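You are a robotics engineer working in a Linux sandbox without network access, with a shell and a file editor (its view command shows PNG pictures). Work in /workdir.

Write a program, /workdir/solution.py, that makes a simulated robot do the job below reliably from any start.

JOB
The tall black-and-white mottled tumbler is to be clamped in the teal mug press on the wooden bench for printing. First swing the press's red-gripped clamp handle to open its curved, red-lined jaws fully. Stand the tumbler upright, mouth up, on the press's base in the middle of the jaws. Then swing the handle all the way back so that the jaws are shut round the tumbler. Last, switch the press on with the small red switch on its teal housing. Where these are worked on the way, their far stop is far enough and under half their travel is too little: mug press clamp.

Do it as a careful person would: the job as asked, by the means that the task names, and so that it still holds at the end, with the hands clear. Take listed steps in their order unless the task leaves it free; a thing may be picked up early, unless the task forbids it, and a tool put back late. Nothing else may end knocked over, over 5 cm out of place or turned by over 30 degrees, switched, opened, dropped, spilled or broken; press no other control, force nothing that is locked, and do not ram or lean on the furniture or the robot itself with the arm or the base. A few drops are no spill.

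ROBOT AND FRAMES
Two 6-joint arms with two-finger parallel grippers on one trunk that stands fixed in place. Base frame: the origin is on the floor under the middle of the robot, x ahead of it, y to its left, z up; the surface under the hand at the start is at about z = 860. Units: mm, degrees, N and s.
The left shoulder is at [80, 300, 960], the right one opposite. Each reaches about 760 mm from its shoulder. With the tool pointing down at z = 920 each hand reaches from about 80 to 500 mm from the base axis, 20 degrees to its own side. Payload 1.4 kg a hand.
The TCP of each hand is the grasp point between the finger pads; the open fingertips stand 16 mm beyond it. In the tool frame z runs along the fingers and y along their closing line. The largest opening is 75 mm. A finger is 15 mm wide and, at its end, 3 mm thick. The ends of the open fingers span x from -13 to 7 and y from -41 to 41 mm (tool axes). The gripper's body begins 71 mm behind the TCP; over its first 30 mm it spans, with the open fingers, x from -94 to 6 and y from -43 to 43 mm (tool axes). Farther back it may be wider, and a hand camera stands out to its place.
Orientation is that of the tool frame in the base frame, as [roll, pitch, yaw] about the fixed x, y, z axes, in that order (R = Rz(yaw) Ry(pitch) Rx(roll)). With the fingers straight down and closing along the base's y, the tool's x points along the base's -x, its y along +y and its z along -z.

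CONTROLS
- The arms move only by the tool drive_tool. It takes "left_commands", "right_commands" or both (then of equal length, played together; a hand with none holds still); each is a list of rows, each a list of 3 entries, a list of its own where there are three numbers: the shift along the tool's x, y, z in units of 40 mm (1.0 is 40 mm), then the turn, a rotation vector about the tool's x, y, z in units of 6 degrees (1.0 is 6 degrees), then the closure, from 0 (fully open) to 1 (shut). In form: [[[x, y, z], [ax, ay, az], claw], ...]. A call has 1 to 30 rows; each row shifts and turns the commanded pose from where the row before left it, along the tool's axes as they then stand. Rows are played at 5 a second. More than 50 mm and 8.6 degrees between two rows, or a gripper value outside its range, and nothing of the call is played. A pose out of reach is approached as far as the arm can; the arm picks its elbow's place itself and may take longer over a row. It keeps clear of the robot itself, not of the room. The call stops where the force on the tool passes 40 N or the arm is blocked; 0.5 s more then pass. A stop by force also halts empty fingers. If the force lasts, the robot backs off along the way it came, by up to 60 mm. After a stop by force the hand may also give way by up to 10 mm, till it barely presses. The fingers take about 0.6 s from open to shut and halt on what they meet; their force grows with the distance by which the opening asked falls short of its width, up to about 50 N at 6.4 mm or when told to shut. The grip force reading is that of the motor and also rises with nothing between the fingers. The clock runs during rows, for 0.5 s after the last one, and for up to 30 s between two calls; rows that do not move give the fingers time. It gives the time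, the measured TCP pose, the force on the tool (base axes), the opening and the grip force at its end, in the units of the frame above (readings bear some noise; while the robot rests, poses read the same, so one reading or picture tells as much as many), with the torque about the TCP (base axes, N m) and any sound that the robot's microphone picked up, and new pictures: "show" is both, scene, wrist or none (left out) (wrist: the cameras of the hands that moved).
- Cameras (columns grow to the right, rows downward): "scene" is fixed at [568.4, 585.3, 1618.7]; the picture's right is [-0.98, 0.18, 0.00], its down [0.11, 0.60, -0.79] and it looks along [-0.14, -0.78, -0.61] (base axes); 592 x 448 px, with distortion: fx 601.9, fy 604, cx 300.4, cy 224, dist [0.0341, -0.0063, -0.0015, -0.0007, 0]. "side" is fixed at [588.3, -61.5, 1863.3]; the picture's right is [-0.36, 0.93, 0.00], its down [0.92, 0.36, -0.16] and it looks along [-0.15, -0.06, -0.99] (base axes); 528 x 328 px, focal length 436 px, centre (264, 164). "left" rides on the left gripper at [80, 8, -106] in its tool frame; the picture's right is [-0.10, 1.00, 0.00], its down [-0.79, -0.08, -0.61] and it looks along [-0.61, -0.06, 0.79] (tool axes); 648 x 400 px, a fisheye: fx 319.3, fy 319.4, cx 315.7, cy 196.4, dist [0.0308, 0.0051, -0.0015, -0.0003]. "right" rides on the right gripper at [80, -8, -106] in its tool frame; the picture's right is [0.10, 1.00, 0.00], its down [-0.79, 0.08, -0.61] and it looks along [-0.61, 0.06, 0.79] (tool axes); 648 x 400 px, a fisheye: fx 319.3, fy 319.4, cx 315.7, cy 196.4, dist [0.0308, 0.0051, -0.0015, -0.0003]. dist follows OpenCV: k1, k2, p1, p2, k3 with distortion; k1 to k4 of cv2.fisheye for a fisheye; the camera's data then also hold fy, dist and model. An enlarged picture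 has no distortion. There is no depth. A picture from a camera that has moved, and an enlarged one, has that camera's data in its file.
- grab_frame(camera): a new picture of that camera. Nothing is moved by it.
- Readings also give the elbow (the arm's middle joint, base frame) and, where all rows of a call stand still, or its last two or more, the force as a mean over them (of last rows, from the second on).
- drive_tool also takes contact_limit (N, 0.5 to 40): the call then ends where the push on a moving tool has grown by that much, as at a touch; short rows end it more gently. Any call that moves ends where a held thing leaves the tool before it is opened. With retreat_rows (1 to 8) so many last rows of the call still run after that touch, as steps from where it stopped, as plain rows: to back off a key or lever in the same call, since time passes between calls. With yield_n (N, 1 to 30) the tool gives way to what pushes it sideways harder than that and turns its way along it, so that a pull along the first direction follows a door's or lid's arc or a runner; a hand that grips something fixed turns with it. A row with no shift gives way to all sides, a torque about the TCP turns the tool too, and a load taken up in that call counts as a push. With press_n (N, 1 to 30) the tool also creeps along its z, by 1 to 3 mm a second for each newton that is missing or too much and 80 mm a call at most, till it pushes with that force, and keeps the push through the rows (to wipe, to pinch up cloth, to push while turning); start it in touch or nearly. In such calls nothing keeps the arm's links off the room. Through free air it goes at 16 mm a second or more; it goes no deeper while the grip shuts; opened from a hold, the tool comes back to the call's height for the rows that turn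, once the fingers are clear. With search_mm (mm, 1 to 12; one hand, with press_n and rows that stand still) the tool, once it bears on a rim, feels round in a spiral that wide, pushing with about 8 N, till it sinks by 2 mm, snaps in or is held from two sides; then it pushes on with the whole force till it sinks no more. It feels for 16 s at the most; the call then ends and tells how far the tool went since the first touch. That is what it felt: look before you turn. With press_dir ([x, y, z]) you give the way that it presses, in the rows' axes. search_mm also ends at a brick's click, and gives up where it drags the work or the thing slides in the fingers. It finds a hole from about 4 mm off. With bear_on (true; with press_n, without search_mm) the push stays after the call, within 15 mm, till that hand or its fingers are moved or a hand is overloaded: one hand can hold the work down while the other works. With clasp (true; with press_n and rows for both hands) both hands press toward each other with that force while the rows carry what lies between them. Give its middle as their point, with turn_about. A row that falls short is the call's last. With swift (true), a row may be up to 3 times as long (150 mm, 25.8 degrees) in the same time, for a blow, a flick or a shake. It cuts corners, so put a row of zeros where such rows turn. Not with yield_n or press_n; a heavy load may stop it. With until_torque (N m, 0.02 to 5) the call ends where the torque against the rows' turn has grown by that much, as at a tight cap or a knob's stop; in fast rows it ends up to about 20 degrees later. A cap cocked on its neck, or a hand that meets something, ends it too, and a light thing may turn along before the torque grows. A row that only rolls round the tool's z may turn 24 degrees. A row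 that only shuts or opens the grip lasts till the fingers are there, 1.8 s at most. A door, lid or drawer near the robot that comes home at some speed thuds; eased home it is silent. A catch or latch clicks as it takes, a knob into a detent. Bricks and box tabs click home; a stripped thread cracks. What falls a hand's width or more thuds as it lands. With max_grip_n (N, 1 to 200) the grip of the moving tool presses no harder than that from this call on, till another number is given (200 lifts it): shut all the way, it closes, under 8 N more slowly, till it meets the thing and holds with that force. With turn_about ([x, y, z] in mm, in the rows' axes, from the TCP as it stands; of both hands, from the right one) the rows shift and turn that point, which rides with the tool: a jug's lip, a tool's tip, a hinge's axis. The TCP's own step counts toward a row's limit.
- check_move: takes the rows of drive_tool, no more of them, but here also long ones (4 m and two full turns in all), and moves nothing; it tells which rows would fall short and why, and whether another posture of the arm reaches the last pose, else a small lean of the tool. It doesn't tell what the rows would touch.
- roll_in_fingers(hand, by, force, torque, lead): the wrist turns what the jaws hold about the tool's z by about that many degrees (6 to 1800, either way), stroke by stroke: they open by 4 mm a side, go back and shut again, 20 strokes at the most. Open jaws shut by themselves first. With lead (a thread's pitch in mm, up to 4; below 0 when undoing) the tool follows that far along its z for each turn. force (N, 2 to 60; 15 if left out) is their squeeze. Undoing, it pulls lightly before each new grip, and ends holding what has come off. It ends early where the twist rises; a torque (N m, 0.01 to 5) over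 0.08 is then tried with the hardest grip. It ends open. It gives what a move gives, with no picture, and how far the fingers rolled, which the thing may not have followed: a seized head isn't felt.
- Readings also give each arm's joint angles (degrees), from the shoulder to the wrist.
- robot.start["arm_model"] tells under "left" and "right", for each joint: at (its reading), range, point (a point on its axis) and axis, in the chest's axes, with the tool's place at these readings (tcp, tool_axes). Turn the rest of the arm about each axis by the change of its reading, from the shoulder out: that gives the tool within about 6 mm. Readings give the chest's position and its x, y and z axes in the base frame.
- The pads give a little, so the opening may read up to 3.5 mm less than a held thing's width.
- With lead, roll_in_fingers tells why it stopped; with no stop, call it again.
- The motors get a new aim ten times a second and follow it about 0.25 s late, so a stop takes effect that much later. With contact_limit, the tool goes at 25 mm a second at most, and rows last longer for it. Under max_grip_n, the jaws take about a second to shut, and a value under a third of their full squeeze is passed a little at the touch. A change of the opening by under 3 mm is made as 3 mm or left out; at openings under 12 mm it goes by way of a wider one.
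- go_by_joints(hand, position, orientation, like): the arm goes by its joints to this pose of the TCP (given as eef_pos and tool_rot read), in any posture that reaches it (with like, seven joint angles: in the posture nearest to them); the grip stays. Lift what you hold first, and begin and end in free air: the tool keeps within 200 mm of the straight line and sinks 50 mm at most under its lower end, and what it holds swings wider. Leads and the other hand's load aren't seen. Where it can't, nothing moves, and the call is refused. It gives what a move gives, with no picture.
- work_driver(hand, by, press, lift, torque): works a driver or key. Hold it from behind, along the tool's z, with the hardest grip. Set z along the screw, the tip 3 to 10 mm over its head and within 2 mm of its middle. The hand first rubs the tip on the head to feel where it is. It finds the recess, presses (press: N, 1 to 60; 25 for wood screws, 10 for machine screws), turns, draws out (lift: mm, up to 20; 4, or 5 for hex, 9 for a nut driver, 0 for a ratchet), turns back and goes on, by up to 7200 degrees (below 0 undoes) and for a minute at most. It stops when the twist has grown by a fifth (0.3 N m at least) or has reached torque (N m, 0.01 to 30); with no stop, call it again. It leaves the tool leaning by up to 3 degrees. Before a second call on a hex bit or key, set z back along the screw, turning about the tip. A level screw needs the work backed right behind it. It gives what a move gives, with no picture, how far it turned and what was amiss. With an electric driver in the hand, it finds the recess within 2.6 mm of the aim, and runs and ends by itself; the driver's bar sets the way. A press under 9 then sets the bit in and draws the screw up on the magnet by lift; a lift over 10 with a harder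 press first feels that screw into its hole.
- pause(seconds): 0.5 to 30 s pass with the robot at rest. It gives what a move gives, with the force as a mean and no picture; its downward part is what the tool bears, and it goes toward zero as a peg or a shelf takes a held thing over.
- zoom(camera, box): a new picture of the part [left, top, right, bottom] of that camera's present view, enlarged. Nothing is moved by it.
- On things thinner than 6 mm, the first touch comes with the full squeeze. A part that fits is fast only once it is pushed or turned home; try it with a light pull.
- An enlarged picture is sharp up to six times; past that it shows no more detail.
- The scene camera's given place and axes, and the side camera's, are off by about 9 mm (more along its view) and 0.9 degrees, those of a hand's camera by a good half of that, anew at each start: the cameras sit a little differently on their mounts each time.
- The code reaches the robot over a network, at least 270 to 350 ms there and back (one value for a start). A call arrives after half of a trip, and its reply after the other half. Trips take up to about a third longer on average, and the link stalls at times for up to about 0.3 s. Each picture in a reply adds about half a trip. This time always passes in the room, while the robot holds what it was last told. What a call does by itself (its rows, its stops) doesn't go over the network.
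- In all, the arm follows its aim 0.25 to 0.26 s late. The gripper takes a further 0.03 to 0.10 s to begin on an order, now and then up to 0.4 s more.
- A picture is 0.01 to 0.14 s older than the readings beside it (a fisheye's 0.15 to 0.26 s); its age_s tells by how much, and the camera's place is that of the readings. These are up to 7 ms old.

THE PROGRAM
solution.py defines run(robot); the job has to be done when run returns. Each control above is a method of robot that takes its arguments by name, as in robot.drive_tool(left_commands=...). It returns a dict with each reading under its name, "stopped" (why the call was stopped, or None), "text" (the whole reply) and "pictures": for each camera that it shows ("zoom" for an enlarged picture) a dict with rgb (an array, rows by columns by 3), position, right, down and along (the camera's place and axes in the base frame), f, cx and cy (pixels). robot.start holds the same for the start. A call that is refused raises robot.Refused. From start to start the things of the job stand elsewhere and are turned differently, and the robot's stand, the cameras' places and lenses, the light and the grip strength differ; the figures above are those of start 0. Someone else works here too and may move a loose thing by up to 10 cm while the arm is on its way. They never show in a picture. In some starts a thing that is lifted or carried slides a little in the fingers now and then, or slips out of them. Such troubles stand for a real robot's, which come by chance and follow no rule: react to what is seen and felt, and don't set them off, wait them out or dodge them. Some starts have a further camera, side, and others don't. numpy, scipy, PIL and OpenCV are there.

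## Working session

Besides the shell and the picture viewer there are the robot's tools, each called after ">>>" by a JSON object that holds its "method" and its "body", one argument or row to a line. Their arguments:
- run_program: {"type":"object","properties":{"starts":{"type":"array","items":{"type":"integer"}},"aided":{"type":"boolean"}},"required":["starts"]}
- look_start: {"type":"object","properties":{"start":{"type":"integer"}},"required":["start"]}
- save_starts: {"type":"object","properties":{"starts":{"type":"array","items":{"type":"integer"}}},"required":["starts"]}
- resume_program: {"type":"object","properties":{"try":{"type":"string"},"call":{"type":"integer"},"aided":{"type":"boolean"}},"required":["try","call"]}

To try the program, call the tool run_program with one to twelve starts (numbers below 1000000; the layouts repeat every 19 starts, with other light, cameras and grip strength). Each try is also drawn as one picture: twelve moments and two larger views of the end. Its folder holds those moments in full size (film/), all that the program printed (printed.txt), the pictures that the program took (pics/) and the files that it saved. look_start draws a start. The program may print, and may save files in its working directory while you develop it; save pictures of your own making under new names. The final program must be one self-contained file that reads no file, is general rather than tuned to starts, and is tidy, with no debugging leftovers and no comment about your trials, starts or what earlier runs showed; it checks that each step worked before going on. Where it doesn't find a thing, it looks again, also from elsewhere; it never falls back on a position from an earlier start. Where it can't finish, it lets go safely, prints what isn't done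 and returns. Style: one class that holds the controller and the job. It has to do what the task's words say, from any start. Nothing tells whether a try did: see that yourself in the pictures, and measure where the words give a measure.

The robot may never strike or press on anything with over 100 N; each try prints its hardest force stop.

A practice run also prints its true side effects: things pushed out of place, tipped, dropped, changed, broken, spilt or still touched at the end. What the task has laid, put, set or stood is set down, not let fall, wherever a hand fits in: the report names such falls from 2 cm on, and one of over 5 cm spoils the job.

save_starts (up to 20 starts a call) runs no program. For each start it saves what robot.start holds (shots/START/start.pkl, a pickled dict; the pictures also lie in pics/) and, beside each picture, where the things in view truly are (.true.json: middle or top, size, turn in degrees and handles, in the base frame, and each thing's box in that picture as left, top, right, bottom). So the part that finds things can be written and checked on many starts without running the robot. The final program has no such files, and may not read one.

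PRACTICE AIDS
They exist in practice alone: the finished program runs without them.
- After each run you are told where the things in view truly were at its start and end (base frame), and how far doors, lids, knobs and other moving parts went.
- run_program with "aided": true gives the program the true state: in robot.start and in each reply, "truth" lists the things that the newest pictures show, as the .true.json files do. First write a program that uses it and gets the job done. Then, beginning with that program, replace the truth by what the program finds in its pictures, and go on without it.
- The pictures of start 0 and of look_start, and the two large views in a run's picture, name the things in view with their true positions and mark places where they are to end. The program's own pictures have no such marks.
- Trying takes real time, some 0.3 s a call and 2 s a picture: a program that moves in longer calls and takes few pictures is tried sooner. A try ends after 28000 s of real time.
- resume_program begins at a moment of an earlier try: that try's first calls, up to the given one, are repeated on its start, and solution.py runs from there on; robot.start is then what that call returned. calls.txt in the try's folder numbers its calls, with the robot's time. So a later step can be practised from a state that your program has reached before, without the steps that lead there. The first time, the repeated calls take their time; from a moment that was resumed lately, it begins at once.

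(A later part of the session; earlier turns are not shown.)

```bash
cd /workdir && ls && wc -l src/*.py && cat src/a_head.py
```

```text
dev
pics
runs
shots
solution.py
src
src_v1
src_v2
start0
  333 src/a_head.py
  339 src/b_see.py
  557 src/c_act.py
 1229 total
"""Clamp the tall tumbler in the mug press and switch the press on.

Shape models of the press, the tumbler and the fingers are matched to the edges in
the pictures. One Kalman filter holds where the things are together with the errors
of the cameras and of the hand's readings, so the right hand can be steered by sight.
Units are mm, degrees and N; a pose is a 4 x 4 matrix in the base frame.
"""
import itertools

import cv2
import numpy as np
from scipy.ndimage import gaussian_filter1d
from scipy.spatial import ConvexHull
from scipy.spatial.transform import Rotation

BENCH_Z = 860.0

# The press's own frame stands on the bench under the jaws, x toward the press's back.
BASE_TOP, BASE_MIDDLE, BASE_HALF = 22.0, (20, -40, 0), (100, 135)
SEAT = np.array([0.5, -5.0, BASE_TOP])
HINGE = np.array([52.2, -9.2, 0.0])
HANDLE = np.array([-97.2, 54.8, 104.0])
HANDLE_PITCH, JAW_TRAVEL = 27.0, 40.0
SWITCH_PIVOT = np.array([-70.0, -128.0, 56.0])
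SWITCH_TRAVEL = 44.0

CUP_HEIGHT, CUP_FOOT, CUP_MOUTH = 210.0, 33.8, 36.8
CUP_WEIGHT = 3.0
HOLD_HEIGHT, HIGHEST_HOLD, HOLD_PITCH = 115.0, 160.0, 15.0
CARRY_LIFT, SEAT_LIFT = 15.0, 12.0

FULL_OPENING, HANDLE_OPENING, PALM_DEPTH = 75.0, 56.0, 42.0
ARM_AXIS = {"right": np.array([60.0, -300.0, 960.0]), "left": np.array([60.0, 300.0, 960.0])}
SHOULDER_OFFSET, UPPER_ARM, FOREARM, FOREARM_BEND, WRIST_LINK = 20.0, 264.0, 252.2, 13.76, 74.0
WRIST_IN_TOOL = np.array([-44.0, 0.0, -166.3])
JOINT_RANGE = np.array([[-148, 173], [-88, 118], [2, 175], [-88, 88], [2, 178], [-118, 118]])
JOINT_STIFFNESS = np.array([80, 80, 80, 12, 10.5, 10])  # N m per radian
JOINT_DEAD_BAND = np.array([0.2, 0.65, 0.75, 0.8, 0.35, 0.3])

# Balls (x, y, z, radius) in the tool frame that cover the hand.
HAND_BALLS = np.array(
    [(1, y, 8, 9) for y in (-39, 0, 39)] + [(-8, y, -15, 17) for y in (-41, 0, 41)]
    + [(x, y, -48, 22) for x in (-5, -35) for y in (-48, 0, 48)]
    + [(x, y, -85, 26) for x in (-15, -72) for y in (-22, 22)]
    + [(-44, 0, -120, 42), (-44, 0, -166, 42), (5, 0, -112, 12), (30, -3, -110, 12),
       (55, -6, -108, 12), (80, -8, -106, 20)], float)

# Layout of the filter's state. The tumbler has a place and two leans; while it is held, they are
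# taken from the grip, and the third entry is the grip's height above its foot.
PRESS, JAW, SWITCH, CUP = slice(0, 3), slice(3, 4), slice(4, 5), slice(5, 10)
HOLD, SWING = slice(7, 8), slice(9, 10)
HAND, MOUNT = slice(10, 16), slice(16, 22)
FIXED_CAMERAS = {"scene": slice(22, 28), "side": slice(28, 34)}
STATE_SIZE = 34
HAND_SPREAD = np.array([5, 5, 5, 2.5, 2.5, 2.5])

BODY, MOVING_JAW, LEVER, TUMBLER, TOOL, FINGER_A, FINGER_B = range(7)
PARTS = {"press": (BODY, MOVING_JAW, LEVER), "cup": (TUMBLER,), "fingers": (FINGER_A, FINGER_B)}
NOTHING, TEAL, RED, BLACK, MOTTLED, DARK, STEEL, UNSEEN = range(8)


# ---------------------------------------------------------------- geometry

def unit(v):
    return v / np.linalg.norm(v, axis=-1, keepdims=True)


def ramp(value, low, high):
    return np.clip((value - low) / (high - low), 0, 1)


def turn(vector):
    return Rotation.from_rotvec(vector, degrees=True).as_matrix()


def turn_of(matrix):
    return Rotation.from_matrix(matrix).as_rotvec(degrees=True)


def pose(place=(0, 0, 0), rotation=np.eye(3)):
    place = np.asarray(place, float)
    result = np.zeros(place.shape[:-1] + (4, 4))
    result[..., :3, :3], result[..., :3, 3], result[..., 3, 3] = rotation, place, 1
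    return result


def nudged(frame, error):
    """The frame shifted by error[:3] and turned about its origin by error[3:]."""
    return pose(frame[:3, 3] + error[:3], turn(error[3:]) @ frame[:3, :3])


def placed(frame, points):
    return np.asarray(points, float) @ frame[..., :3, :3].swapaxes(-1, -2) + frame[..., None, :3, 3]


def spot(frame, point):
    return frame[:3, :3] @ point + frame[:3, 3]


def heading(yaw, pitch=0.0):
    yaw, pitch = np.radians([yaw, pitch])
    return np.array([np.cos(yaw) * np.cos(pitch), np.sin(yaw) * np.cos(pitch), -np.sin(pitch)])


def bearing(vector):
    return np.degrees(np.arctan2(vector[..., 1], vector[..., 0]))


def tool_pose(stance):
    """Stances are [x, y, z, yaw, pitch]: the fingers close level and point pitch below level."""
    stance = np.asarray(stance, float)
    angles = (stance[..., 3:] + [0, 90]).reshape(-1, 2)
    rotation = Rotation.from_euler("ZY", angles, degrees=True).as_matrix()
    return pose(stance[..., :3], rotation.reshape(stance.shape[:-1] + (3, 3)))


def stance_of(frame):
    yaw = bearing(frame[:3, 1]) - 90
    along = frame[:3, 2]
    pitch = np.degrees(np.arctan2(-along[2], along @ heading(yaw)))
    return np.r_[frame[:3, 3], (yaw + 180) % 360 - 180, pitch]


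# ---------------------------------------------------------------- the arm

def joints_for(frames, side="right"):
    """Joint angles for a stack of tool poses, and by how many mm each is out of reach."""
    wrist = placed(frames, [WRIST_IN_TOOL])[:, 0] - ARM_AXIS[side]
    swing = bearing(wrist)
    in_plane = turn(np.outer(-swing, [0, 0, 1])) @ frames[:, :3, :3]
    tip, bend, roll = Rotation.from_matrix(in_plane).as_euler("YXZ").T
    tip = (tip + np.pi / 2) % (2 * np.pi) - np.pi / 2
    out = np.hypot(wrist[:, 0], wrist[:, 1]) - SHOULDER_OFFSET - WRIST_LINK * np.sin(tip)
    up = wrist[:, 2] - WRIST_LINK * np.cos(tip)
    span = np.hypot(out, up)
    fold = np.arccos(np.clip((span**2 - UPPER_ARM**2 - FOREARM**2) / (2 * UPPER_ARM * FOREARM), -1, 1))
    shoulder = np.arctan2(out, up) - np.arctan2(FOREARM * np.sin(fold), UPPER_ARM + FOREARM * np.cos(fold))
    elbow = fold + np.radians(FOREARM_BEND)
    rest = np.degrees([shoulder, elbow, tip - shoulder - elbow, bend + np.pi / 2, roll])
    return np.column_stack([swing, *rest]), np.maximum(span - UPPER_ARM - FOREARM + 8, 0)


def arm_chain(joints, side="right"):
    """Tool poses for a stack of joint angles, with a point and the axis of every joint."""
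    bend = np.radians(FOREARM_BEND)
    links = [(0, 0, 0), (SHOULDER_OFFSET, 0, 0), (0, 0, UPPER_ARM),
             (-FOREARM * np.sin(bend), 0, FOREARM * np.cos(bend)), (0, 0, WRIST_LINK), (0, 0, 0)]
    rotation, point = np.tile(np.eye(3), (len(joints), 1, 1)), ARM_AXIS[side]
    points, axes = [], []
    for link, axis, angle in zip(links, np.eye(3)[[2, 1, 1, 1, 0, 2]], (joints - [0, 0, 0, 0, 90, 0]).T):
        point = point + rotation @ link
        points.append(point)
        axes.append(rotation @ axis)
        rotation = rotation @ turn(np.outer(angle, axis))
    return pose(point - rotation @ WRIST_IN_TOOL, rotation), np.stack(points, 1), np.stack(axes, 1)


def arm_balls(frames, side="right"):
    """Centres and radii of balls that cover the hand and then the arm, for a stack of poses."""
    _, points, axes = arm_chain(joints_for(frames, side)[0], side)
    share = np.linspace(0, 1, 7)[:, None]
    links = [points[:, None, i] * (1 - share) + points[:, None, i + 1] * share for i in (1, 2)]
    motor = points[:, None, 4] - 55 * axes[:, None, 4]
    centres = np.concatenate([placed(frames, HAND_BALLS[:, :3]), motor, *links], 1)
    return centres, np.r_[HAND_BALLS[:, 3], np.full(15, 38)]


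# ---------------------------------------------------------------- shapes

def convex(part, colour, corners, rounding=0.0, step=5.0):
    """A convex piece: its planes, and points on its edges with their direction and two normals."""
    points = np.array(corners, float)
    if rounding:
        ball = unit(np.array([d for d in itertools.product((-1, 0, 1), repeat=3) if any(d)], float))
        points = (points[:, None] + rounding * ball).reshape(-1, 3)
    hull = ConvexHull(points)
    normals, edges = hull.equations[:, :3], []
    for i, (triangle, neighbours) in enumerate(zip(hull.simplices, hull.neighbors)):
        for k, j in enumerate(neighbours):
            a, b = points[np.delete(triangle, k)]
            count = round(np.linalg.norm(b - a) / step)
            if j > i and normals[i] @ normals[j] < 0.9999:
                edges += [np.r_[a + (b - a) * (n + 0.5) / count, unit(b - a), normals[i], normals[j]]
                          for n in range(count)]
    return {"part": part, "colour": colour, "planes": np.unique(hull.equations.round(5), axis=0),
            "edges": np.reshape(edges, (-1, 12))}


def box(*spans):
    return list(itertools.product(*spans))


def arc(centre, radius, heights, angles):
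    return [(centre[0] + radius * np.cos(a), centre[1] + radius * np.sin(a), z)
            for z in heights for a in np.radians(angles)]


def shapes():
    circle = np.arange(0, 360, 11.25)
    housing = [(-65, 20), (-65, 88.5), (1.8, 145.4), (105, 145.4), (105, 20)]
    display = [(-45.7, 112.1), (-25.4, 129.4), (-44.9, 111.1), (-24.6, 128.4)]
    pieces = [
        convex(BODY, TEAL, box((-72.6, 113.2), (-167.8, 87.6), (13, 14.6)), 7, 8),
        convex(BODY, TEAL, [(x, y, z) for x, z in housing for y in (-164.5, -91.2)], 5.1, 8),
        convex(BODY, BLACK, box((-70.3, -69), (-139.9, -116.1), (33.1, 78.6))),
        convex(BODY, BLACK, [(x, y, z) for x, z in display for y in (-157.8, -98.2)]),
        convex(BODY, STEEL, arc(HINGE, 5, (22, 101), circle[::4])),
        convex(LEVER, RED, box((-19.3, 2), (-5.5, 5.5), (-2.2, 2.2)), 1.5, 2.5),
        convex(MOVING_JAW, RED, arc(HANDLE, 9.7, (49.8, 124.8), circle[::2]), step=3.5),
        convex(MOVING_JAW, STEEL, [(x, y + d, z) for x, y in ((-24, 33), (-92, 53))
                                   for d in (-5, 5) for z in (69, 81)]),
        convex(TUMBLER, MOTTLED, arc((0, 0), CUP_FOOT, [0], circle) + arc((0, 0), CUP_MOUTH, [CUP_HEIGHT], circle)),
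        convex(TOOL, UNSEEN, box((-94, 22), (-70, 70), (-100, -52))),
    ]
    for part, first, last in ((BODY, -3, -131), (MOVING_JAW, 7, 133)):
        angles = np.linspace(first, last, 11)
        for pair in zip(angles, angles[1:]):
            for colour, radii, top in ((RED, (40.3, 45.8), 96), (STEEL, (45.8, 48.5), 98)):
                corners = [p for r in radii for p in arc((0.7, -9.8), r, (23.4, top), pair)]
                pieces.append(convex(part, colour, corners))
    sections = [(16, -4.6, 6.7, 2.7), (4, -15.6, 7.3, 4.3), (-12.8, -26.7, 8.2, 6.5), (-55, -54.5, 8.9, 23.3)]
    for part, side in ((FINGER_A, 1), (FINGER_B, -1)):
        for group in (sections[:3], sections[2:]):
            corners = [(x, side * y, z) for z, back, front, thick in group for x in (back, front) for y in (0, thick)]
            pieces.append(convex(part, DARK, corners, step=2.5))
    return pieces


# ---------------------------------------------------------------- pictures

def to_pixels(picture, points):
    """Pixel places of points that are given in the camera's frame."""
    x, y, z = np.moveaxis(points, -1, 0)
    k = picture.get("dist", np.zeros(5))
    if picture.get("model") == "fisheye":
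        radius = np.hypot(x, y) + 1e-9
        angle = np.arctan2(radius, z)
        scale = angle * np.polyval([k[3], k[2], k[1], k[0], 1], angle**2) / radius
        u, v = x * scale, y * scale
    else:
        a, b = x / np.maximum(z, 1e-3), y / np.maximum(z, 1e-3)
        s = np.minimum(a * a + b * b, 1)
        scale = np.polyval([k[4], k[1], k[0], 1], s)
        u = a * scale + 2 * k[2] * a * b + k[3] * (s + 2 * a * a)
        v = b * scale + 2 * k[3] * a * b + k[2] * (s + 2 * b * b)
    return np.stack([picture["cx"] + picture["f"] * u, picture["cy"] + picture.get("fy", picture["f"]) * v], -1)


def in_picture(picture, pixels):
    height, width = picture["rgb"].shape[:2]
    return ((pixels > 3) & (pixels < (width - 4, height - 4))).all(-1)


def colours_at(picture, pixels):
    grid = pixels.reshape(len(pixels), -1, 2).astype(np.float32)
    found = cv2.remap(picture["smooth"], grid, None, cv2.INTER_LINEAR, borderMode=cv2.BORDER_REPLICATE)
    return found.reshape(pixels.shape[:-1] + (3,))


def tealness(rgb):
    r, g, b = np.moveaxis(rgb, -1, 0)
    return ramp((g - r) / (g + 12), 0.12, 0.3) * ramp(b / (g + 1), 0.5, 0.65) * ramp(b / (g + 1), 1.5, 1.25)


def redness(rgb):
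    r, g, b = np.moveaxis(rgb, -1, 0)
    return ramp((r - g) / (r + 10), 0.42, 0.56) * ramp((g - b) / (r + 10), 0.26, 0.18)


def warmth(rgb):
    return np.log((rgb[..., 0] + 10) / (rgb[..., 2] + 10))


def greyness(rgb):
    return ramp(warmth(rgb), 0.7, 0.4) * (1 - tealness(rgb))


def border_fit(colour, inside, outside):
    """How well colours on both sides of each outline point suit the piece that it bounds."""
    fit = np.zeros(inside.shape[:-1])
    for kind in np.unique(colour):
        a, b = inside[colour == kind], outside[colour == kind]
        if kind == TEAL:
            value = tealness(a) * (1 - tealness(b))
        elif kind == RED:
            value = redness(a) * (1 - redness(b))
        elif kind == BLACK:
            value = tealness(b) * (1 - tealness(a)) * (1 - redness(a))
        elif kind == DARK:
            value = ramp(b.mean(-1) / (a.mean(-1) + 5), 1.2, 1.6) * ramp(a.mean(-1), 120, 90)
        else:
            coloured = np.maximum(ramp(warmth(b) - warmth(a), 0.1, 0.3), tealness(b))
            unlike = ramp(np.abs(np.log((b.mean(-1) + 10) / (a.mean(-1) + 10))), 0.05, 0.3)
            value = ramp(warmth(a), 0.85, 0.6) * (1 - tealness(a)) * np.maximum(coloured, 0.5 * unlike)
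        fit[colour == kind] = value
    return fit


def best_shift(picture, outline, span):
    """The shift of the whole outline in the picture that suits the colours best."""
    step = max(span / 12, 1.5)
    shifts = np.array(box(*[np.arange(-span, span + step / 2, step)] * 2))
    pixels, normals = outline["pixels"][:, None] + shifts, outline["normals"][:, None]
    score = sum(border_fit(outline["colour"], colours_at(picture, pixels - gap * normals),
                           colours_at(picture, pixels + gap * normals)).mean(0) for gap in (step, 2.5 * step))
    return shifts[np.argmax(score - 0.1 * (shifts**2).sum(1) / span**2)], step


def nearest_edges(picture, outline, spread):
    """For each outline point, the distance outward to the likeliest edge and its strength."""
    reach = int(2 * np.max(spread)) + 1
    normals = outline["normals"][:, None]
    line = outline["pixels"][:, None] + np.arange(-reach - 3, reach + 4)[:, None] * normals
    colours = sum(colours_at(picture, line + k * normals[..., ::-1] * [-1, 1]) for k in (-1.5, 0, 1.5)) / 3
    slope = np.linalg.norm(colours[:, 4:-2] - colours[:, 2:-4], axis=2)
    peak = (slope[:, 1:-1] >= slope[:, :-2]) & (slope[:, 1:-1] >= slope[:, 2:])
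    strength = peak * (border_fit(outline["colour"], colours[:, :-6], colours[:, 6:]) * slope / (slope + 12))[:, 1:-1]
    offsets, rows = np.arange(1 - reach, reach), np.arange(len(slope))
    best = np.argmax(strength * np.exp(-0.5 * (offsets / np.reshape(spread, (-1, 1)))**2), axis=1)
    before, top, after = (slope[rows, best + k] for k in range(3))
    fraction = np.clip(0.5 * (before - after) / np.minimum(before - 2 * top + after, -1e-6), -0.5, 0.5)
    return offsets[best] + fraction, strength[rows, best]


def pattern_likeness(reference, pattern, reach):
    """How alike two (values, mask) patterns are for each shift of up to reach rows, at the best spin."""
    (known, known_mask), (seen, seen_mask) = [np.pad(a, ((reach, reach), (3, 3))) for a in reference], pattern
    product, known_power, seen_power, overlap = (
        np.maximum(cv2.matchTemplate(a, b, cv2.TM_CCORR), 1e-3)
        for a, b in ((known, seen), (known**2, seen_mask), (known_mask, seen**2), (known_mask, seen_mask)))
    return (product * np.sqrt(overlap / (seen_mask.sum() + 1) / (known_power * seen_power))).max(1)
```

```bash
cd /workdir && cat src/c_act.py
```

```text
    # ------------------------------------------------------------ moving the arm

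    def tool(self):
        return self.frames()[TOOL]

    def joints(self):
        return joints_for(self.read_pose()[None])[0][0]

    def drive(self, commands, still=2, show=None, **options):
        """Play commanded poses, one or more rows each, and take in the readings of the reply."""
        rows = []
        for target in commands:
            for frame in self.line(self.command, target, 42):
                step = np.linalg.inv(self.command) @ frame
                rows.append([(step[:3, 3] / 40).tolist(), (turn_of(step[:3, :3]) / 6).tolist(), self.claw])
                self.command = frame
        rest = [[0, 0, 0], [0, 0, 0], self.claw]
        rows += [rest] * still
        before = self.joints()
        for first in range(0, len(rows), 30):
            if show and first + 30 >= len(rows):
                options["show"] = show
            reply = self.robot.drive_tool(right_commands=rows[first:first + 30], **options)
            self.readings.update(reply)
            if reply["stopped"]:
                # After a stop the arm aims at where it comes to rest.
                self.readings.update(self.robot.drive_tool(right_commands=[rest] * 4))
                self.command = self.read_pose()
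                reply = dict(reply, pictures={})
                break
        self.forget_hand_error(0.3 + np.abs(self.joints() - before).sum() / 6)
        return reply

    def forget_hand_error(self, amount):
        """The error of the hand's readings drifts as the posture and the load change."""
        keep = np.exp(-amount / 100)
        self.state[HAND] *= keep
        self.covariance[HAND, :] *= keep
        self.covariance[:, HAND] *= keep
        self.loosen(HAND, HAND_SPREAD * np.sqrt(1 - keep**2))

    @staticmethod
    def line(start, goal, step):
        shift, rotation = goal[:3, 3] - start[:3, 3], turn_of(goal[:3, :3] @ start[:3, :3].T)
        count = int(max(np.linalg.norm(shift), 5 * np.linalg.norm(rotation)) / step) + 1
        share = np.arange(1, count + 1)[:, None] / count
        return pose(start[:3, 3] + share * shift, turn(share * rotation) @ start[:3, :3])

    def loaded(self, joints, force):
        """The soft joints' aims at which the hand, at these angles, gives a force and bears its load."""
        frames, points, axes = arm_chain(joints)
        torque = np.cross(axes, frames[:, None, :3, 3] - points) @ (force + np.array([0, 0, self.load])) / 1000
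        return joints + np.degrees(torque / JOINT_STIFFNESS)

    def follow(self, goals, force=0.0, learn=False, **options):
        """Move through true poses, with each joint's aim led by its friction and its load."""
        error = self.state[HAND]
        joints, _ = joints_for(pose(goals[:, :3, 3] - error[:3], turn(-error[3:]) @ goals[:, :3, :3]))
        aims = self.loaded(joints, force)
        for aim, change in zip(aims, np.diff(np.vstack([self.joints(), joints]), axis=0)):
            self.drag = np.clip(self.drag + change / 0.05, -1, 1)
            aim += self.drag * np.where(self.drag > 0, *self.dead_band)
        reply = self.drive(arm_chain(aims)[0], **options)
        if learn and not reply["stopped"]:
            short = np.clip(joints[-1] - self.joints(), -1, 1)
            self.dead_band += 0.6 * np.array([short * (self.drag > 0.9), -short * (self.drag < -0.9)])
            self.dead_band = np.clip(self.dead_band, -1, 2)
        if self.held is not None and self.readings["right_opening"] < 60:
            raise self.Slipped("the tumbler slipped out of the fingers")
        return reply

    def go(self, goal, step=20, **options):
        return self.follow(self.line(self.tool(), goal, step), **options)

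    def relax(self, **options):
        """Aim at where the hand is, so that it neither pushes nor springs away."""
        self.drag[:] = 0
        return self.drive(arm_chain(self.loaded(self.joints()[None], 0.0))[0], **options)

    def grip(self, opening, **options):
        self.claw = float(1 - opening / FULL_OPENING)
        return self.drive([], still=7, **options)

    def servo(self, goal, tolerance, tries=4, show="wrist"):
        """Go to goal(), look, and correct until the error along the tool's axes is within tolerance."""
        for _ in range(tries):
            pictures = self.look(self.go(goal(), 10, learn=True, show=show))
            miss = np.linalg.inv(self.tool()) @ goal()
            if (np.abs(miss[:3, 3]) < tolerance).all() and np.linalg.norm(turn_of(miss[:3, :3])) < 2.5:
                break
        return pictures

    def strain(self, direction, forces, given_way, show=None):
        """Push harder step by step until given_way() finds in a reply that the part has moved."""
        start, extra = self.read_pose(), np.zeros(3)
        for force in forces:
            here, _ = joints_for(pose(self.read_pose()[None, :3, 3], start[:3, :3]))
            aim = arm_chain(self.loaded(here, force * direction + extra))[0][0]
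            reply = self.drive(self.line(self.command, aim, 8), still=3, show=show)
            if given_way(reply) or reply["stopped"]:
                return
            extra += 0.6 * (force * direction + reply["right_mean force"])

    # ------------------------------------------------------------ finding free ways

    def obstacles(self, with_cup):
        """Upright prisms: frame of the middle of the foot, half sizes, rounding and height."""
        frames = self.frames()
        body, jaw = frames[BODY], frames[MOVING_JAW]
        prisms = [(body @ pose(BASE_MIDDLE), BASE_HALF, 0, BASE_TOP),
                  (body @ pose((55, -128, 0)), (55, 42), 0, 150),
                  (body @ pose((-18, -128, 0)), (18, 42), 0, 135),
                  (body @ pose((-53, -128, 0)), (17, 42), 0, 110),
                  (body @ pose((-80, -128, 0)), (10, 7), 0, 68),
                  (body @ pose((0, -10, 0)), (0, 0), 49, 100),
                  (jaw @ pose((0, -10, 0)), (0, 0), 49, 100),
                  (jaw @ pose((-60, 44, 0)), (30, 10), 4, 82),
                  (jaw @ pose(HANDLE * [1, 1, 0]), (0, 0), 10, 125),
                  (pose((600, 400, BENCH_Z)), (500, 240), 0, 280),
                  (pose((600, -800, BENCH_Z)), (500, 240), 0, 280)]
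        if with_cup and "cup" in self.known and self.held is None:
            prisms.append(self.cup_prism(self.state[CUP][:3]))
        return prisms

    @staticmethod
    def cup_prism(foot):
        return pose(foot), (0, 0), CUP_MOUTH + 8, CUP_HEIGHT + 5

    def gaps(self, centres, radii, prism):
        """For each set of balls, how far the nearest keeps from the prism."""
        frame, half, rounding, height = prism
        local = placed(np.linalg.inv(frame), centres)
        side, above = self.plan_distance(local, half) - rounding, local[..., 2] - height
        distance = np.hypot(np.maximum(side, 0), np.maximum(above, 0)) + np.minimum(np.maximum(side, above), 0)
        return (distance - radii).min(1)

    def clearance(self, stances, with_cup=True):
        """How far the arm, and the tumbler if it is held, keep from things and from the joints' limits."""
        frames = tool_pose(stances)
        centres, radii = arm_balls(frames)
        hand = centres[:, :len(HAND_BALLS)], HAND_BALLS[:, 3]
        gaps = [(hand[0][..., 2] - hand[1] - BENCH_Z).min(1) + 10,
                self.gaps(*hand, (pose(ARM_AXIS["right"] - [0, 0, 100]), (0, 0), 45, 130))]
        for prism in self.obstacles(with_cup):
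            gaps.append(self.gaps(centres, radii, prism))
            if self.held is not None:
                gaps.append(self.gaps(stances[:, None, :3] - [0, 0, HOLD_HEIGHT], CUP_MOUTH - 10, prism))
        joints, beyond = joints_for(frames)
        room = np.minimum(joints - JOINT_RANGE[:, 0], JOINT_RANGE[:, 1] - joints).min(1)
        return np.minimum(np.min(gaps, axis=0), np.where(beyond > 0, -beyond, 10 * room))

    @staticmethod
    def plan_distance(points, half):
        outside = np.abs(points[..., :2]) - half
        return np.linalg.norm(np.maximum(outside, 0), axis=-1) + np.minimum(outside.max(-1), 0)

    def route(self, goal, step):
        """Stances from here to the goal, by two waypoints that are tuned to keep clear of things."""
        start = stance_of(self.tool())
        scale = np.array([1, 1, 1, 4, 4])
        freedom = np.array([1, 1, 1, 0.2, 0.2])
        if self.held is not None:
            start[[2, 4]], freedom[[2, 4]] = goal[[2, 4]], 0
        share = np.linspace(0, 3, 37)
        blend = np.maximum(1 - np.abs(share[:, None] - np.arange(4)), 0)
        best = np.linspace(start, goal, 4)
        for spread in (130, 110, 80, 60, 40, 25, 15, 8):
            knots = np.tile(best, (90, 1, 1))
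            knots[1:, 1:3] += spread * freedom * self.random.normal(size=(89, 2, 5)) * self.random.random((89, 2, 1))
            paths = blend @ knots
            gaps = self.clearance(paths.reshape(-1, 5)).reshape(len(paths), -1)
            lengths = np.linalg.norm(np.diff(paths, axis=1) * scale, axis=2)
            want = np.maximum(45 - np.minimum(gaps[:, 1:], gaps[:, :-1]), 0)
            index = np.argmin((lengths * (1 + (want / 12)**3)).sum(1))
            best, gap = knots[index], gaps[index]
        if gap.min() < min(gap[0] - 4, gap[-1] - 4, 8):
            raise self.Failed("there is no free way for the arm")
        legs = [np.linspace(a, b, int(np.linalg.norm((b - a) * scale) / step) + 2)[1:] for a, b in zip(best, best[1:])]
        return np.vstack(legs)

    def travel(self, goal):
        """Take the empty hand to goal(). Near the tumbler it looks on the way whether that has moved."""
        for _ in range(10):
            path = self.route(goal(), 30)
            count = len(path)
            if "cup" in self.known and not self.cup_on_press():
                near = self.gaps(*arm_balls(tool_pose(path)), self.cup_prism(self.state[CUP][:3])) < 110
                if near[:-8].any():
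                    count = max(near.argmax(), 1) + 5
            reply = self.follow(tool_pose(path[:count]), show="both")
            if reply["stopped"]:
                raise self.Failed("the arm met something on its way")
            self.look(reply)
            if count == len(path) and np.linalg.norm((goal() - path[-1])[:3]) < 25:
                return
        raise self.Failed("the hand did not get where it should")

    # ------------------------------------------------------------ the tumbler

    def survey(self):
        """Lift the hand clear of the bench, and look round until press and tumbler are found."""
        *fixed, own = self.unpack(self.robot.start)
        self.match(own, "fingers")
        if not (self.search_press(fixed) and self.search_cup(fixed)):
            self.grip(10)
            self.go(tool_pose(stance_of(self.tool()) + [42, 0, 280, 0, -44]))
            self.grip(FULL_OPENING)
            self.look_round()

    def look_round(self):
        for y, yaw, pitch in ((-320, 20, 52), (-150, 10, 52), (-420, 20, 50), (-280, 20, 35)):
            stance = np.array([320, y, BENCH_Z + 290, yaw, pitch], float)
            if "press" in self.known:
                self.follow(tool_pose(self.route(stance, 30)))
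            else:
                self.go(tool_pose(stance))
            self.look()
            if self.known >= {"press", "cup"}:
                return
        raise self.Failed("the %s was not found" % ("standing tumbler" if "press" in self.known else "press"))

    def cup_stance(self, yaw, back=0.0):
        if "cup" not in self.known:
            raise self.Failed("the tumbler is out of sight")
        return np.r_[self.state[CUP][:3] + [0, 0, HOLD_HEIGHT] - back * heading(yaw), yaw, HOLD_PITCH]

    def approach_yaw(self):
        """The way from which the hand has most room at the tumbler, straight from the arm if it can."""
        radial = bearing(self.cup_stance(0)[:3] - ARM_AXIS["right"])
        def merit(offset):
            stances = np.array([self.cup_stance(radial + offset, back) for back in (0, 50, 100)])
            return min(self.clearance(stances, with_cup=False).min(), 35) - abs(offset) / 4
        return radial + max(range(-60, 61, 10), key=merit)

    def pick_cup(self):
        self.grip(FULL_OPENING)
        for _ in range(4):
            if "cup" not in self.known:
                self.look_round()
            if not self.cup_on_press():
                self.travel(lambda: self.cup_stance(self.approach_yaw(), 100))
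            if self.close_in_on_cup(self.approach_yaw()):
                return
        raise self.Failed("the tumbler could not be gripped")

    def close_in_on_cup(self, yaw):
        """Slide the fingers round the tumbler, which is only just narrower than they open, and grip."""
        for back, tolerance in ((90, (8, 5, 10)), (40, (4, 1.5, 8)), (0, (5, 2.5, 4))):
            place = self.state[CUP][:3].copy()
            pictures = self.servo(lambda: tool_pose(self.cup_stance(yaw, back)), tolerance, 4 if back else 2)
            if "cup" not in self.known or np.linalg.norm(self.state[CUP][:3] - place) > 30:
                break
            if back == 90:
                self.blotches = self.pattern(pictures[-1], pose(self.state[CUP][:3], turn([0, 0, yaw])), 63, 110)
        else:
            self.relax(still=0)
            self.grip(0)
            if self.readings["right_opening"] > 60:
                grip = pose(self.tool()[:3, 3], turn([0, 0, yaw]))
                depth, _, height = spot(np.linalg.inv(grip), self.state[CUP][:3]) * [1, 1, -1]
                self.held, self.load = np.linalg.inv(self.tool()) @ grip, CUP_WEIGHT
                self.restart(CUP, [depth, 0, height, 0, 0], [4, 1.5, 2, 1.5, 2])
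                return True
            self.grip(FULL_OPENING)
        self.back_off(40)
        return False

    def back_off(self, distance, step=12):
        tool = self.tool()
        self.look(self.go(pose(-distance * heading(stance_of(tool)[3])) @ tool, step, show="both"))

    def hold_pose(self, foot, yaw):
        """The tool's pose at which the held tumbler is upright with its foot at this place."""
        frames = self.frames()
        cup = np.linalg.inv(frames[TOOL]) @ frames[TUMBLER]
        rotation = tool_pose([0, 0, 0, yaw, HOLD_PITCH])[:3, :3]
        rotation = turn(np.degrees(np.cross(rotation @ cup[:3, 2], [0, 0, 1]))) @ rotation
        return pose(foot - rotation @ cup[:3, 3], rotation)

    def carry(self, target):
        """Carry the tumbler low over the bench to above target(), so that it cannot fall far."""
        height = BENCH_Z + CARRY_LIFT
        here = np.r_[self.frames()[TUMBLER][:2, 3], height]
        yaw = stance_of(self.tool())[3]
        self.servo(lambda: self.hold_pose(here, yaw), (5, 15, 15), 2, "both")
        for _ in range(6):
            place = np.r_[target()[:2], height]
            path = self.route(np.r_[place + [0, 0, HOLD_HEIGHT], bearing(place - ARM_AXIS["right"]), HOLD_PITCH], 14)
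            leg = path if len(path) < 18 else path[:12]
            self.look(self.follow(np.array([self.hold_pose(np.r_[s[:2], height], s[3]) for s in leg]),
                                  learn=True, show="both"))
            self.check_hold()
            if leg is path:
                return
        raise self.Failed("the tumbler did not get where it should")

    def check_hold(self):
        if self.state[HOLD][0] > HIGHEST_HOLD or abs(self.state[SWING][0]) > 15:
            raise self.Slipped("the tumbler slid too far through the fingers")

    def ground(self):
        """The place under the held tumbler, on the bench or on the press's base."""
        frames = self.frames()
        foot = frames[TUMBLER][:3, 3]
        on_base = self.plan_distance(spot(np.linalg.inv(frames[BODY]), foot) - BASE_MIDDLE, BASE_HALF) < 0
        return np.r_[foot[:2], BENCH_Z + BASE_TOP * on_base]

    def set_down(self, foot):
        """Lower the tumbler until it stands, let go and draw the fingers straight back."""
        yaw = stance_of(self.tool())[3]
        self.go(self.hold_pose(foot - [0, 0, 6], yaw), 4)
        self.load = 0.0
        self.relax()
        cup, self.held = self.frames()[TUMBLER], None
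        self.restart(CUP, [*cup[:2, 3], foot[2], 0, 0], [5, 5, 0.3, 0.3, 0.3])
        self.look(self.grip(FULL_OPENING, show="wrist"))
        tool = self.tool()
        aside = (self.state[CUP][:3] - tool[:3, 3]) @ tool[:3, 1] * tool[:3, 1]
        self.go(pose(aside - 35 * heading(yaw)) @ tool, 6, still=0)
        self.back_off(65, 20)

    def room_at_handle(self, foot):
        """How far the arm keeps from a tumbler that stands at this place while it works the handle."""
        stances = [self.pushing_stance(angle, back) for angle in (0, 12, 24) for back in (0, 50, 105)]
        stances += [self.handle_stance(angle, back) for angle in (22, 34, 44) for back in (0, 65)]
        return self.gaps(*arm_balls(tool_pose(stances)), self.cup_prism(foot)).min()

    def cup_in_the_way(self):
        return "cup" in self.known and not self.cup_on_press() and self.room_at_handle(self.state[CUP][:3]) < 12

    def free_spot(self):
        """A bare place on the bench, left of the arm's way to the handle."""
        pictures, frames = self.all_pictures(), self.frames()
        disc = np.array(arc((0, 0), 55, [0], range(0, 360, 20)) + arc((0, 0), 30, [0], range(0, 360, 40)))
        def merit(place):
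            wood = []
            for picture in pictures:
                eye = self.camera(picture)[:3, 3]
                pixels, seen = self.pixels(picture, place + disc)
                seen &= self.cast(frames, eye, unit(place + disc - eye))[1] == NOTHING
                wood += list(warmth(colours_at(picture, pixels))[seen] > 0.4)
            room = self.room_at_handle(place)
            return 300 * np.mean(wood + [0.5]) + min(room, 45) + 10 * min(room - 20, 0)
        return max(placed(frames[BODY], box((-265, -245, -225, -205), (135, 150, 165, 180), [0])), key=merit)

    def with_cup(self, errand):
        """Pick the tumbler up and do the errand; if it slips, take it anew and begin again."""
        for _ in range(7):
            self.pick_cup()
            try:
                return errand()
            except self.Slipped:
                self.let_go()
        raise self.Failed("the tumbler kept slipping in the fingers")

    def let_go(self):
        """Stand the tumbler down where it is, if it is still held, and draw the open fingers back."""
        if self.held is not None:
            if self.readings["right_opening"] > 60:
                return self.set_down(self.ground())
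            self.restart(CUP, [*self.ground(), 0, 0], [20, 20, 0.3, 0.3, 0.3])
            self.held, self.load = None, 0.0
        self.relax(still=0)
        self.grip(FULL_OPENING)
        self.back_off(80)

    def park_cup(self):
        place = self.free_spot()
        def errand():
            self.carry(lambda: place)
            self.set_down(place)
        self.with_cup(errand)

    def on_press(self, point):
        return spot(self.frames()[BODY], np.asarray(point, float))

    def seat_miss(self):
        return np.linalg.norm((self.frames()[TUMBLER][:3, 3] - self.on_press(SEAT))[:2])

    def seat_cup(self):
        """Slide the held tumbler in through the open jaws' gap and stand it in their middle."""
        def above(x, y):
            foot = self.on_press([x, y, BASE_TOP + SEAT_LIFT])
            return self.hold_pose(foot, bearing(foot - ARM_AXIS["right"]))
        if self.ground()[2] == BENCH_Z:
            self.carry(lambda: self.on_press([-145, 5, 0]))
            self.servo(lambda: above(-135, 8), (4, 8, 10), 6, "both")
            self.check_hold()
            self.servo(lambda: above(-100, 8), (5, 5, 10), 5, "both")
        self.servo(lambda: above(-15, 8), (5, 4, 8), 3, "both")
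        self.servo(lambda: above(*SEAT[:2]), (5, 1.5, 2), 5, "both")
        self.set_down(self.on_press(SEAT))

    def stand_cup(self):
        for _ in range(3):
            self.with_cup(self.seat_cup)
            self.look()
            if "cup" in self.known and self.seat_miss() < 5:
                return
        raise self.Failed("the tumbler does not stand in the middle of the jaws")

    # ------------------------------------------------------------ the clamp

    def handle_stance(self, angle, back=0.0, yaw=32.0):
        """The fingertips round the handle's grip at this angle of the jaw, or back from there."""
        yaw = yaw + self.state[PRESS][2]
        grip = self.on_press(HINGE + turn([0, 0, -angle]) @ (HANDLE - HINGE))
        return np.r_[grip - back * heading(yaw, HANDLE_PITCH), yaw, HANDLE_PITCH]

    def pushing_stance(self, angle, back=0.0):
        """The grip lies deep between the fingers, against the palm, where it cannot slip."""
        return self.handle_stance(angle, back - PALM_DEPTH, 58 - 0.7 * angle)

    def jaw(self):
        return self.state[JAW][0]

    def see_jaw(self, reply):
        """Find the press and the angle of its jaw anew after the hand has worked the handle."""
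        pictures = self.unpack(reply) or self.all_pictures()
        self.loosen(PRESS, [6, 6, 2])
        self.forget_hand_error(10)
        self.scan(pictures, JAW, MOVING_JAW, np.arange(0, JAW_TRAVEL + 1, 2))
        if not any([self.match(picture, "press") for picture in pictures]):
            self.search_press(self.all_pictures())

    def reach_for_handle(self, stance, distances):
        """Bring the open fingers round the grip by way of stance(angle, back), unless the tumbler hinders."""
        self.grip(HANDLE_OPENING)
        self.travel(lambda: stance(self.jaw(), distances[0]))
        if self.cup_in_the_way():
            return False
        for back in distances[1:]:
            self.servo(lambda: tool_pose(stance(self.jaw(), back)), (3.5, 3, 6), 3)
        return True

    def grip_handle(self):
        self.grip(0)
        return 10 < self.readings["right_opening"] < 24

    def leave_handle(self, distance):
        self.relax()
        self.grip(HANDLE_OPENING)
        self.see_jaw(self.go(pose((0, 0, 20)) @ self.tool() @ pose((0, 0, -distance)), 15, show="both"))

    def pushed_angle(self):
        """The angle of the jaw while its grip lies against the palm."""
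        frames = self.frames()
        grip = spot(np.linalg.inv(frames[BODY]) @ frames[TOOL], np.array([0, 0, -PALM_DEPTH]))
        return bearing(HANDLE - HINGE) - bearing(grip - HINGE)

    def free_catch(self):
        """Push the handle out of its stiff catch, partly downward so that the loose press does not slide."""
        if not self.reach_for_handle(self.pushing_stance, (105, 65, 12)):
            return
        self.go(tool_pose(self.pushing_stance(self.jaw(), -3)), 4, still=0)
        if self.grip_handle():
            direction, start = heading(62 + self.state[PRESS][2], 24), self.read_pose()[:3, 3]
            self.strain(direction, [12, 19, 24, 27, 30, 32, 34, 36, 37.5],
                        lambda _: (self.read_pose()[:3, 3] - start) @ direction > 26)
            self.loosen(PRESS, [6, 6, 2])
            self.restart(JAW, self.pushed_angle(), 5)
            self.match(self.unpack(self.robot.grab_frame(camera="scene"))[0], "press")
            if self.pushed_angle() > 8:
                angles = np.linspace(self.pushed_angle(), 24, 5)
                self.follow(tool_pose([self.pushing_stance(angle) for angle in angles]))
        self.leave_handle(105)

    def swing_handle(self, goal):
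        """Lead the handle along its arc to this angle, which may lie a little beyond a stop."""
        if not self.reach_for_handle(self.handle_stance, (65, 35, 0)):
            return
        self.relax(still=0)
        if self.grip_handle():
            angles = np.linspace(self.jaw(), goal, int(abs(goal - self.jaw()) / 2.2) + 2)
            self.follow(tool_pose([self.handle_stance(angle) for angle in angles]))
        self.leave_handle(65)

    def open_clamp(self):
        for _ in range(9):
            if self.cup_in_the_way():
                self.park_cup()
            elif self.jaw() < 10:
                self.free_catch()
            else:
                self.swing_handle(JAW_TRAVEL + 6)
                if self.jaw() > JAW_TRAVEL - 1.5:
                    return
        raise self.Failed("the jaws did not open fully")

    def shut_clamp(self):
        for overshoot in (4, 7, 10):
            self.swing_handle(-overshoot)
            if self.jaw() < 1.2:
                return
        raise self.Failed("the jaws did not shut")

    # ------------------------------------------------------------ the switch

    def switch_pose(self, back, rise=0.0):
        """The hand on its side, with the tip of its lower finger under the switch's lever."""
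        rotation = tool_pose([0, 0, 0, self.state[PRESS][2] + 35, 10])[:3, :3] @ turn([0, 0, 90])
        tip = self.on_press(SWITCH_PIVOT + [-9 - back, 3, rise - 19])
        return pose(tip - rotation @ [1, -FULL_OPENING / 2, 16], rotation)

    def switch_is_on(self, reply):
        pictures = self.unpack(reply) or self.all_pictures()
        self.forget_hand_error(5)
        self.match(pictures[-1], "press")
        self.scan(pictures[-1:], SWITCH, LEVER, np.arange(0, SWITCH_TRAVEL + 1, 4))
        return self.state[SWITCH][0] > SWITCH_TRAVEL - 10

    def switch_on(self):
        def before_switch():
            return np.r_[self.on_press([-165, -135, 125]), self.state[PRESS][2] + 10, 25]
        self.grip(FULL_OPENING)
        self.travel(before_switch)
        for _ in range(3):
            self.look(self.go(self.switch_pose(55), 30, show="both"))
            for back in (20, 0):
                self.servo(lambda: self.switch_pose(back), (2.5, 3, 2.5))
            self.go(self.switch_pose(0, 8), 3)
            self.strain(heading(self.state[PRESS][2] + 180, -68), range(4, 26, 3), self.switch_is_on, "wrist")
            self.relax()
            on = self.switch_is_on(self.go(pose(-45 * heading(self.state[PRESS][2])) @ self.tool(), 10, show="wrist"))
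            if on:
                break
        self.go(tool_pose(before_switch()), 30)
        if not on:
            raise self.Failed("the switch did not go on")

    # ------------------------------------------------------------ the job

    def withdraw(self):
        self.travel(lambda: np.array([330, -300, BENCH_Z + 200, 0, 45.0]))

    def give_up(self):
        try:
            self.let_go()
            self.withdraw()
        except (self.Failed, self.robot.Refused) as trouble:
            print("The hand stays where it is: %s." % trouble)

    def run(self):
        steps = [("find the press and the tumbler", self.survey), ("open the jaws", self.open_clamp),
                 ("stand the tumbler in the jaws", self.stand_cup), ("shut the jaws", self.shut_clamp),
                 ("switch the press on", self.switch_on), ("take the hand clear", self.withdraw)]
        for number, (_, step) in enumerate(steps):
            try:
                step()
            except (self.Failed, self.robot.Refused) as trouble:
                print("Stopped: %s. Not done: %s." % (trouble, "; ".join(name for name, _ in steps[number:])))
                return self.give_up()
        print("The tumbler is clamped in the press, and the press is on.")


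def run(robot):
    MugPressJob(robot).run()
```

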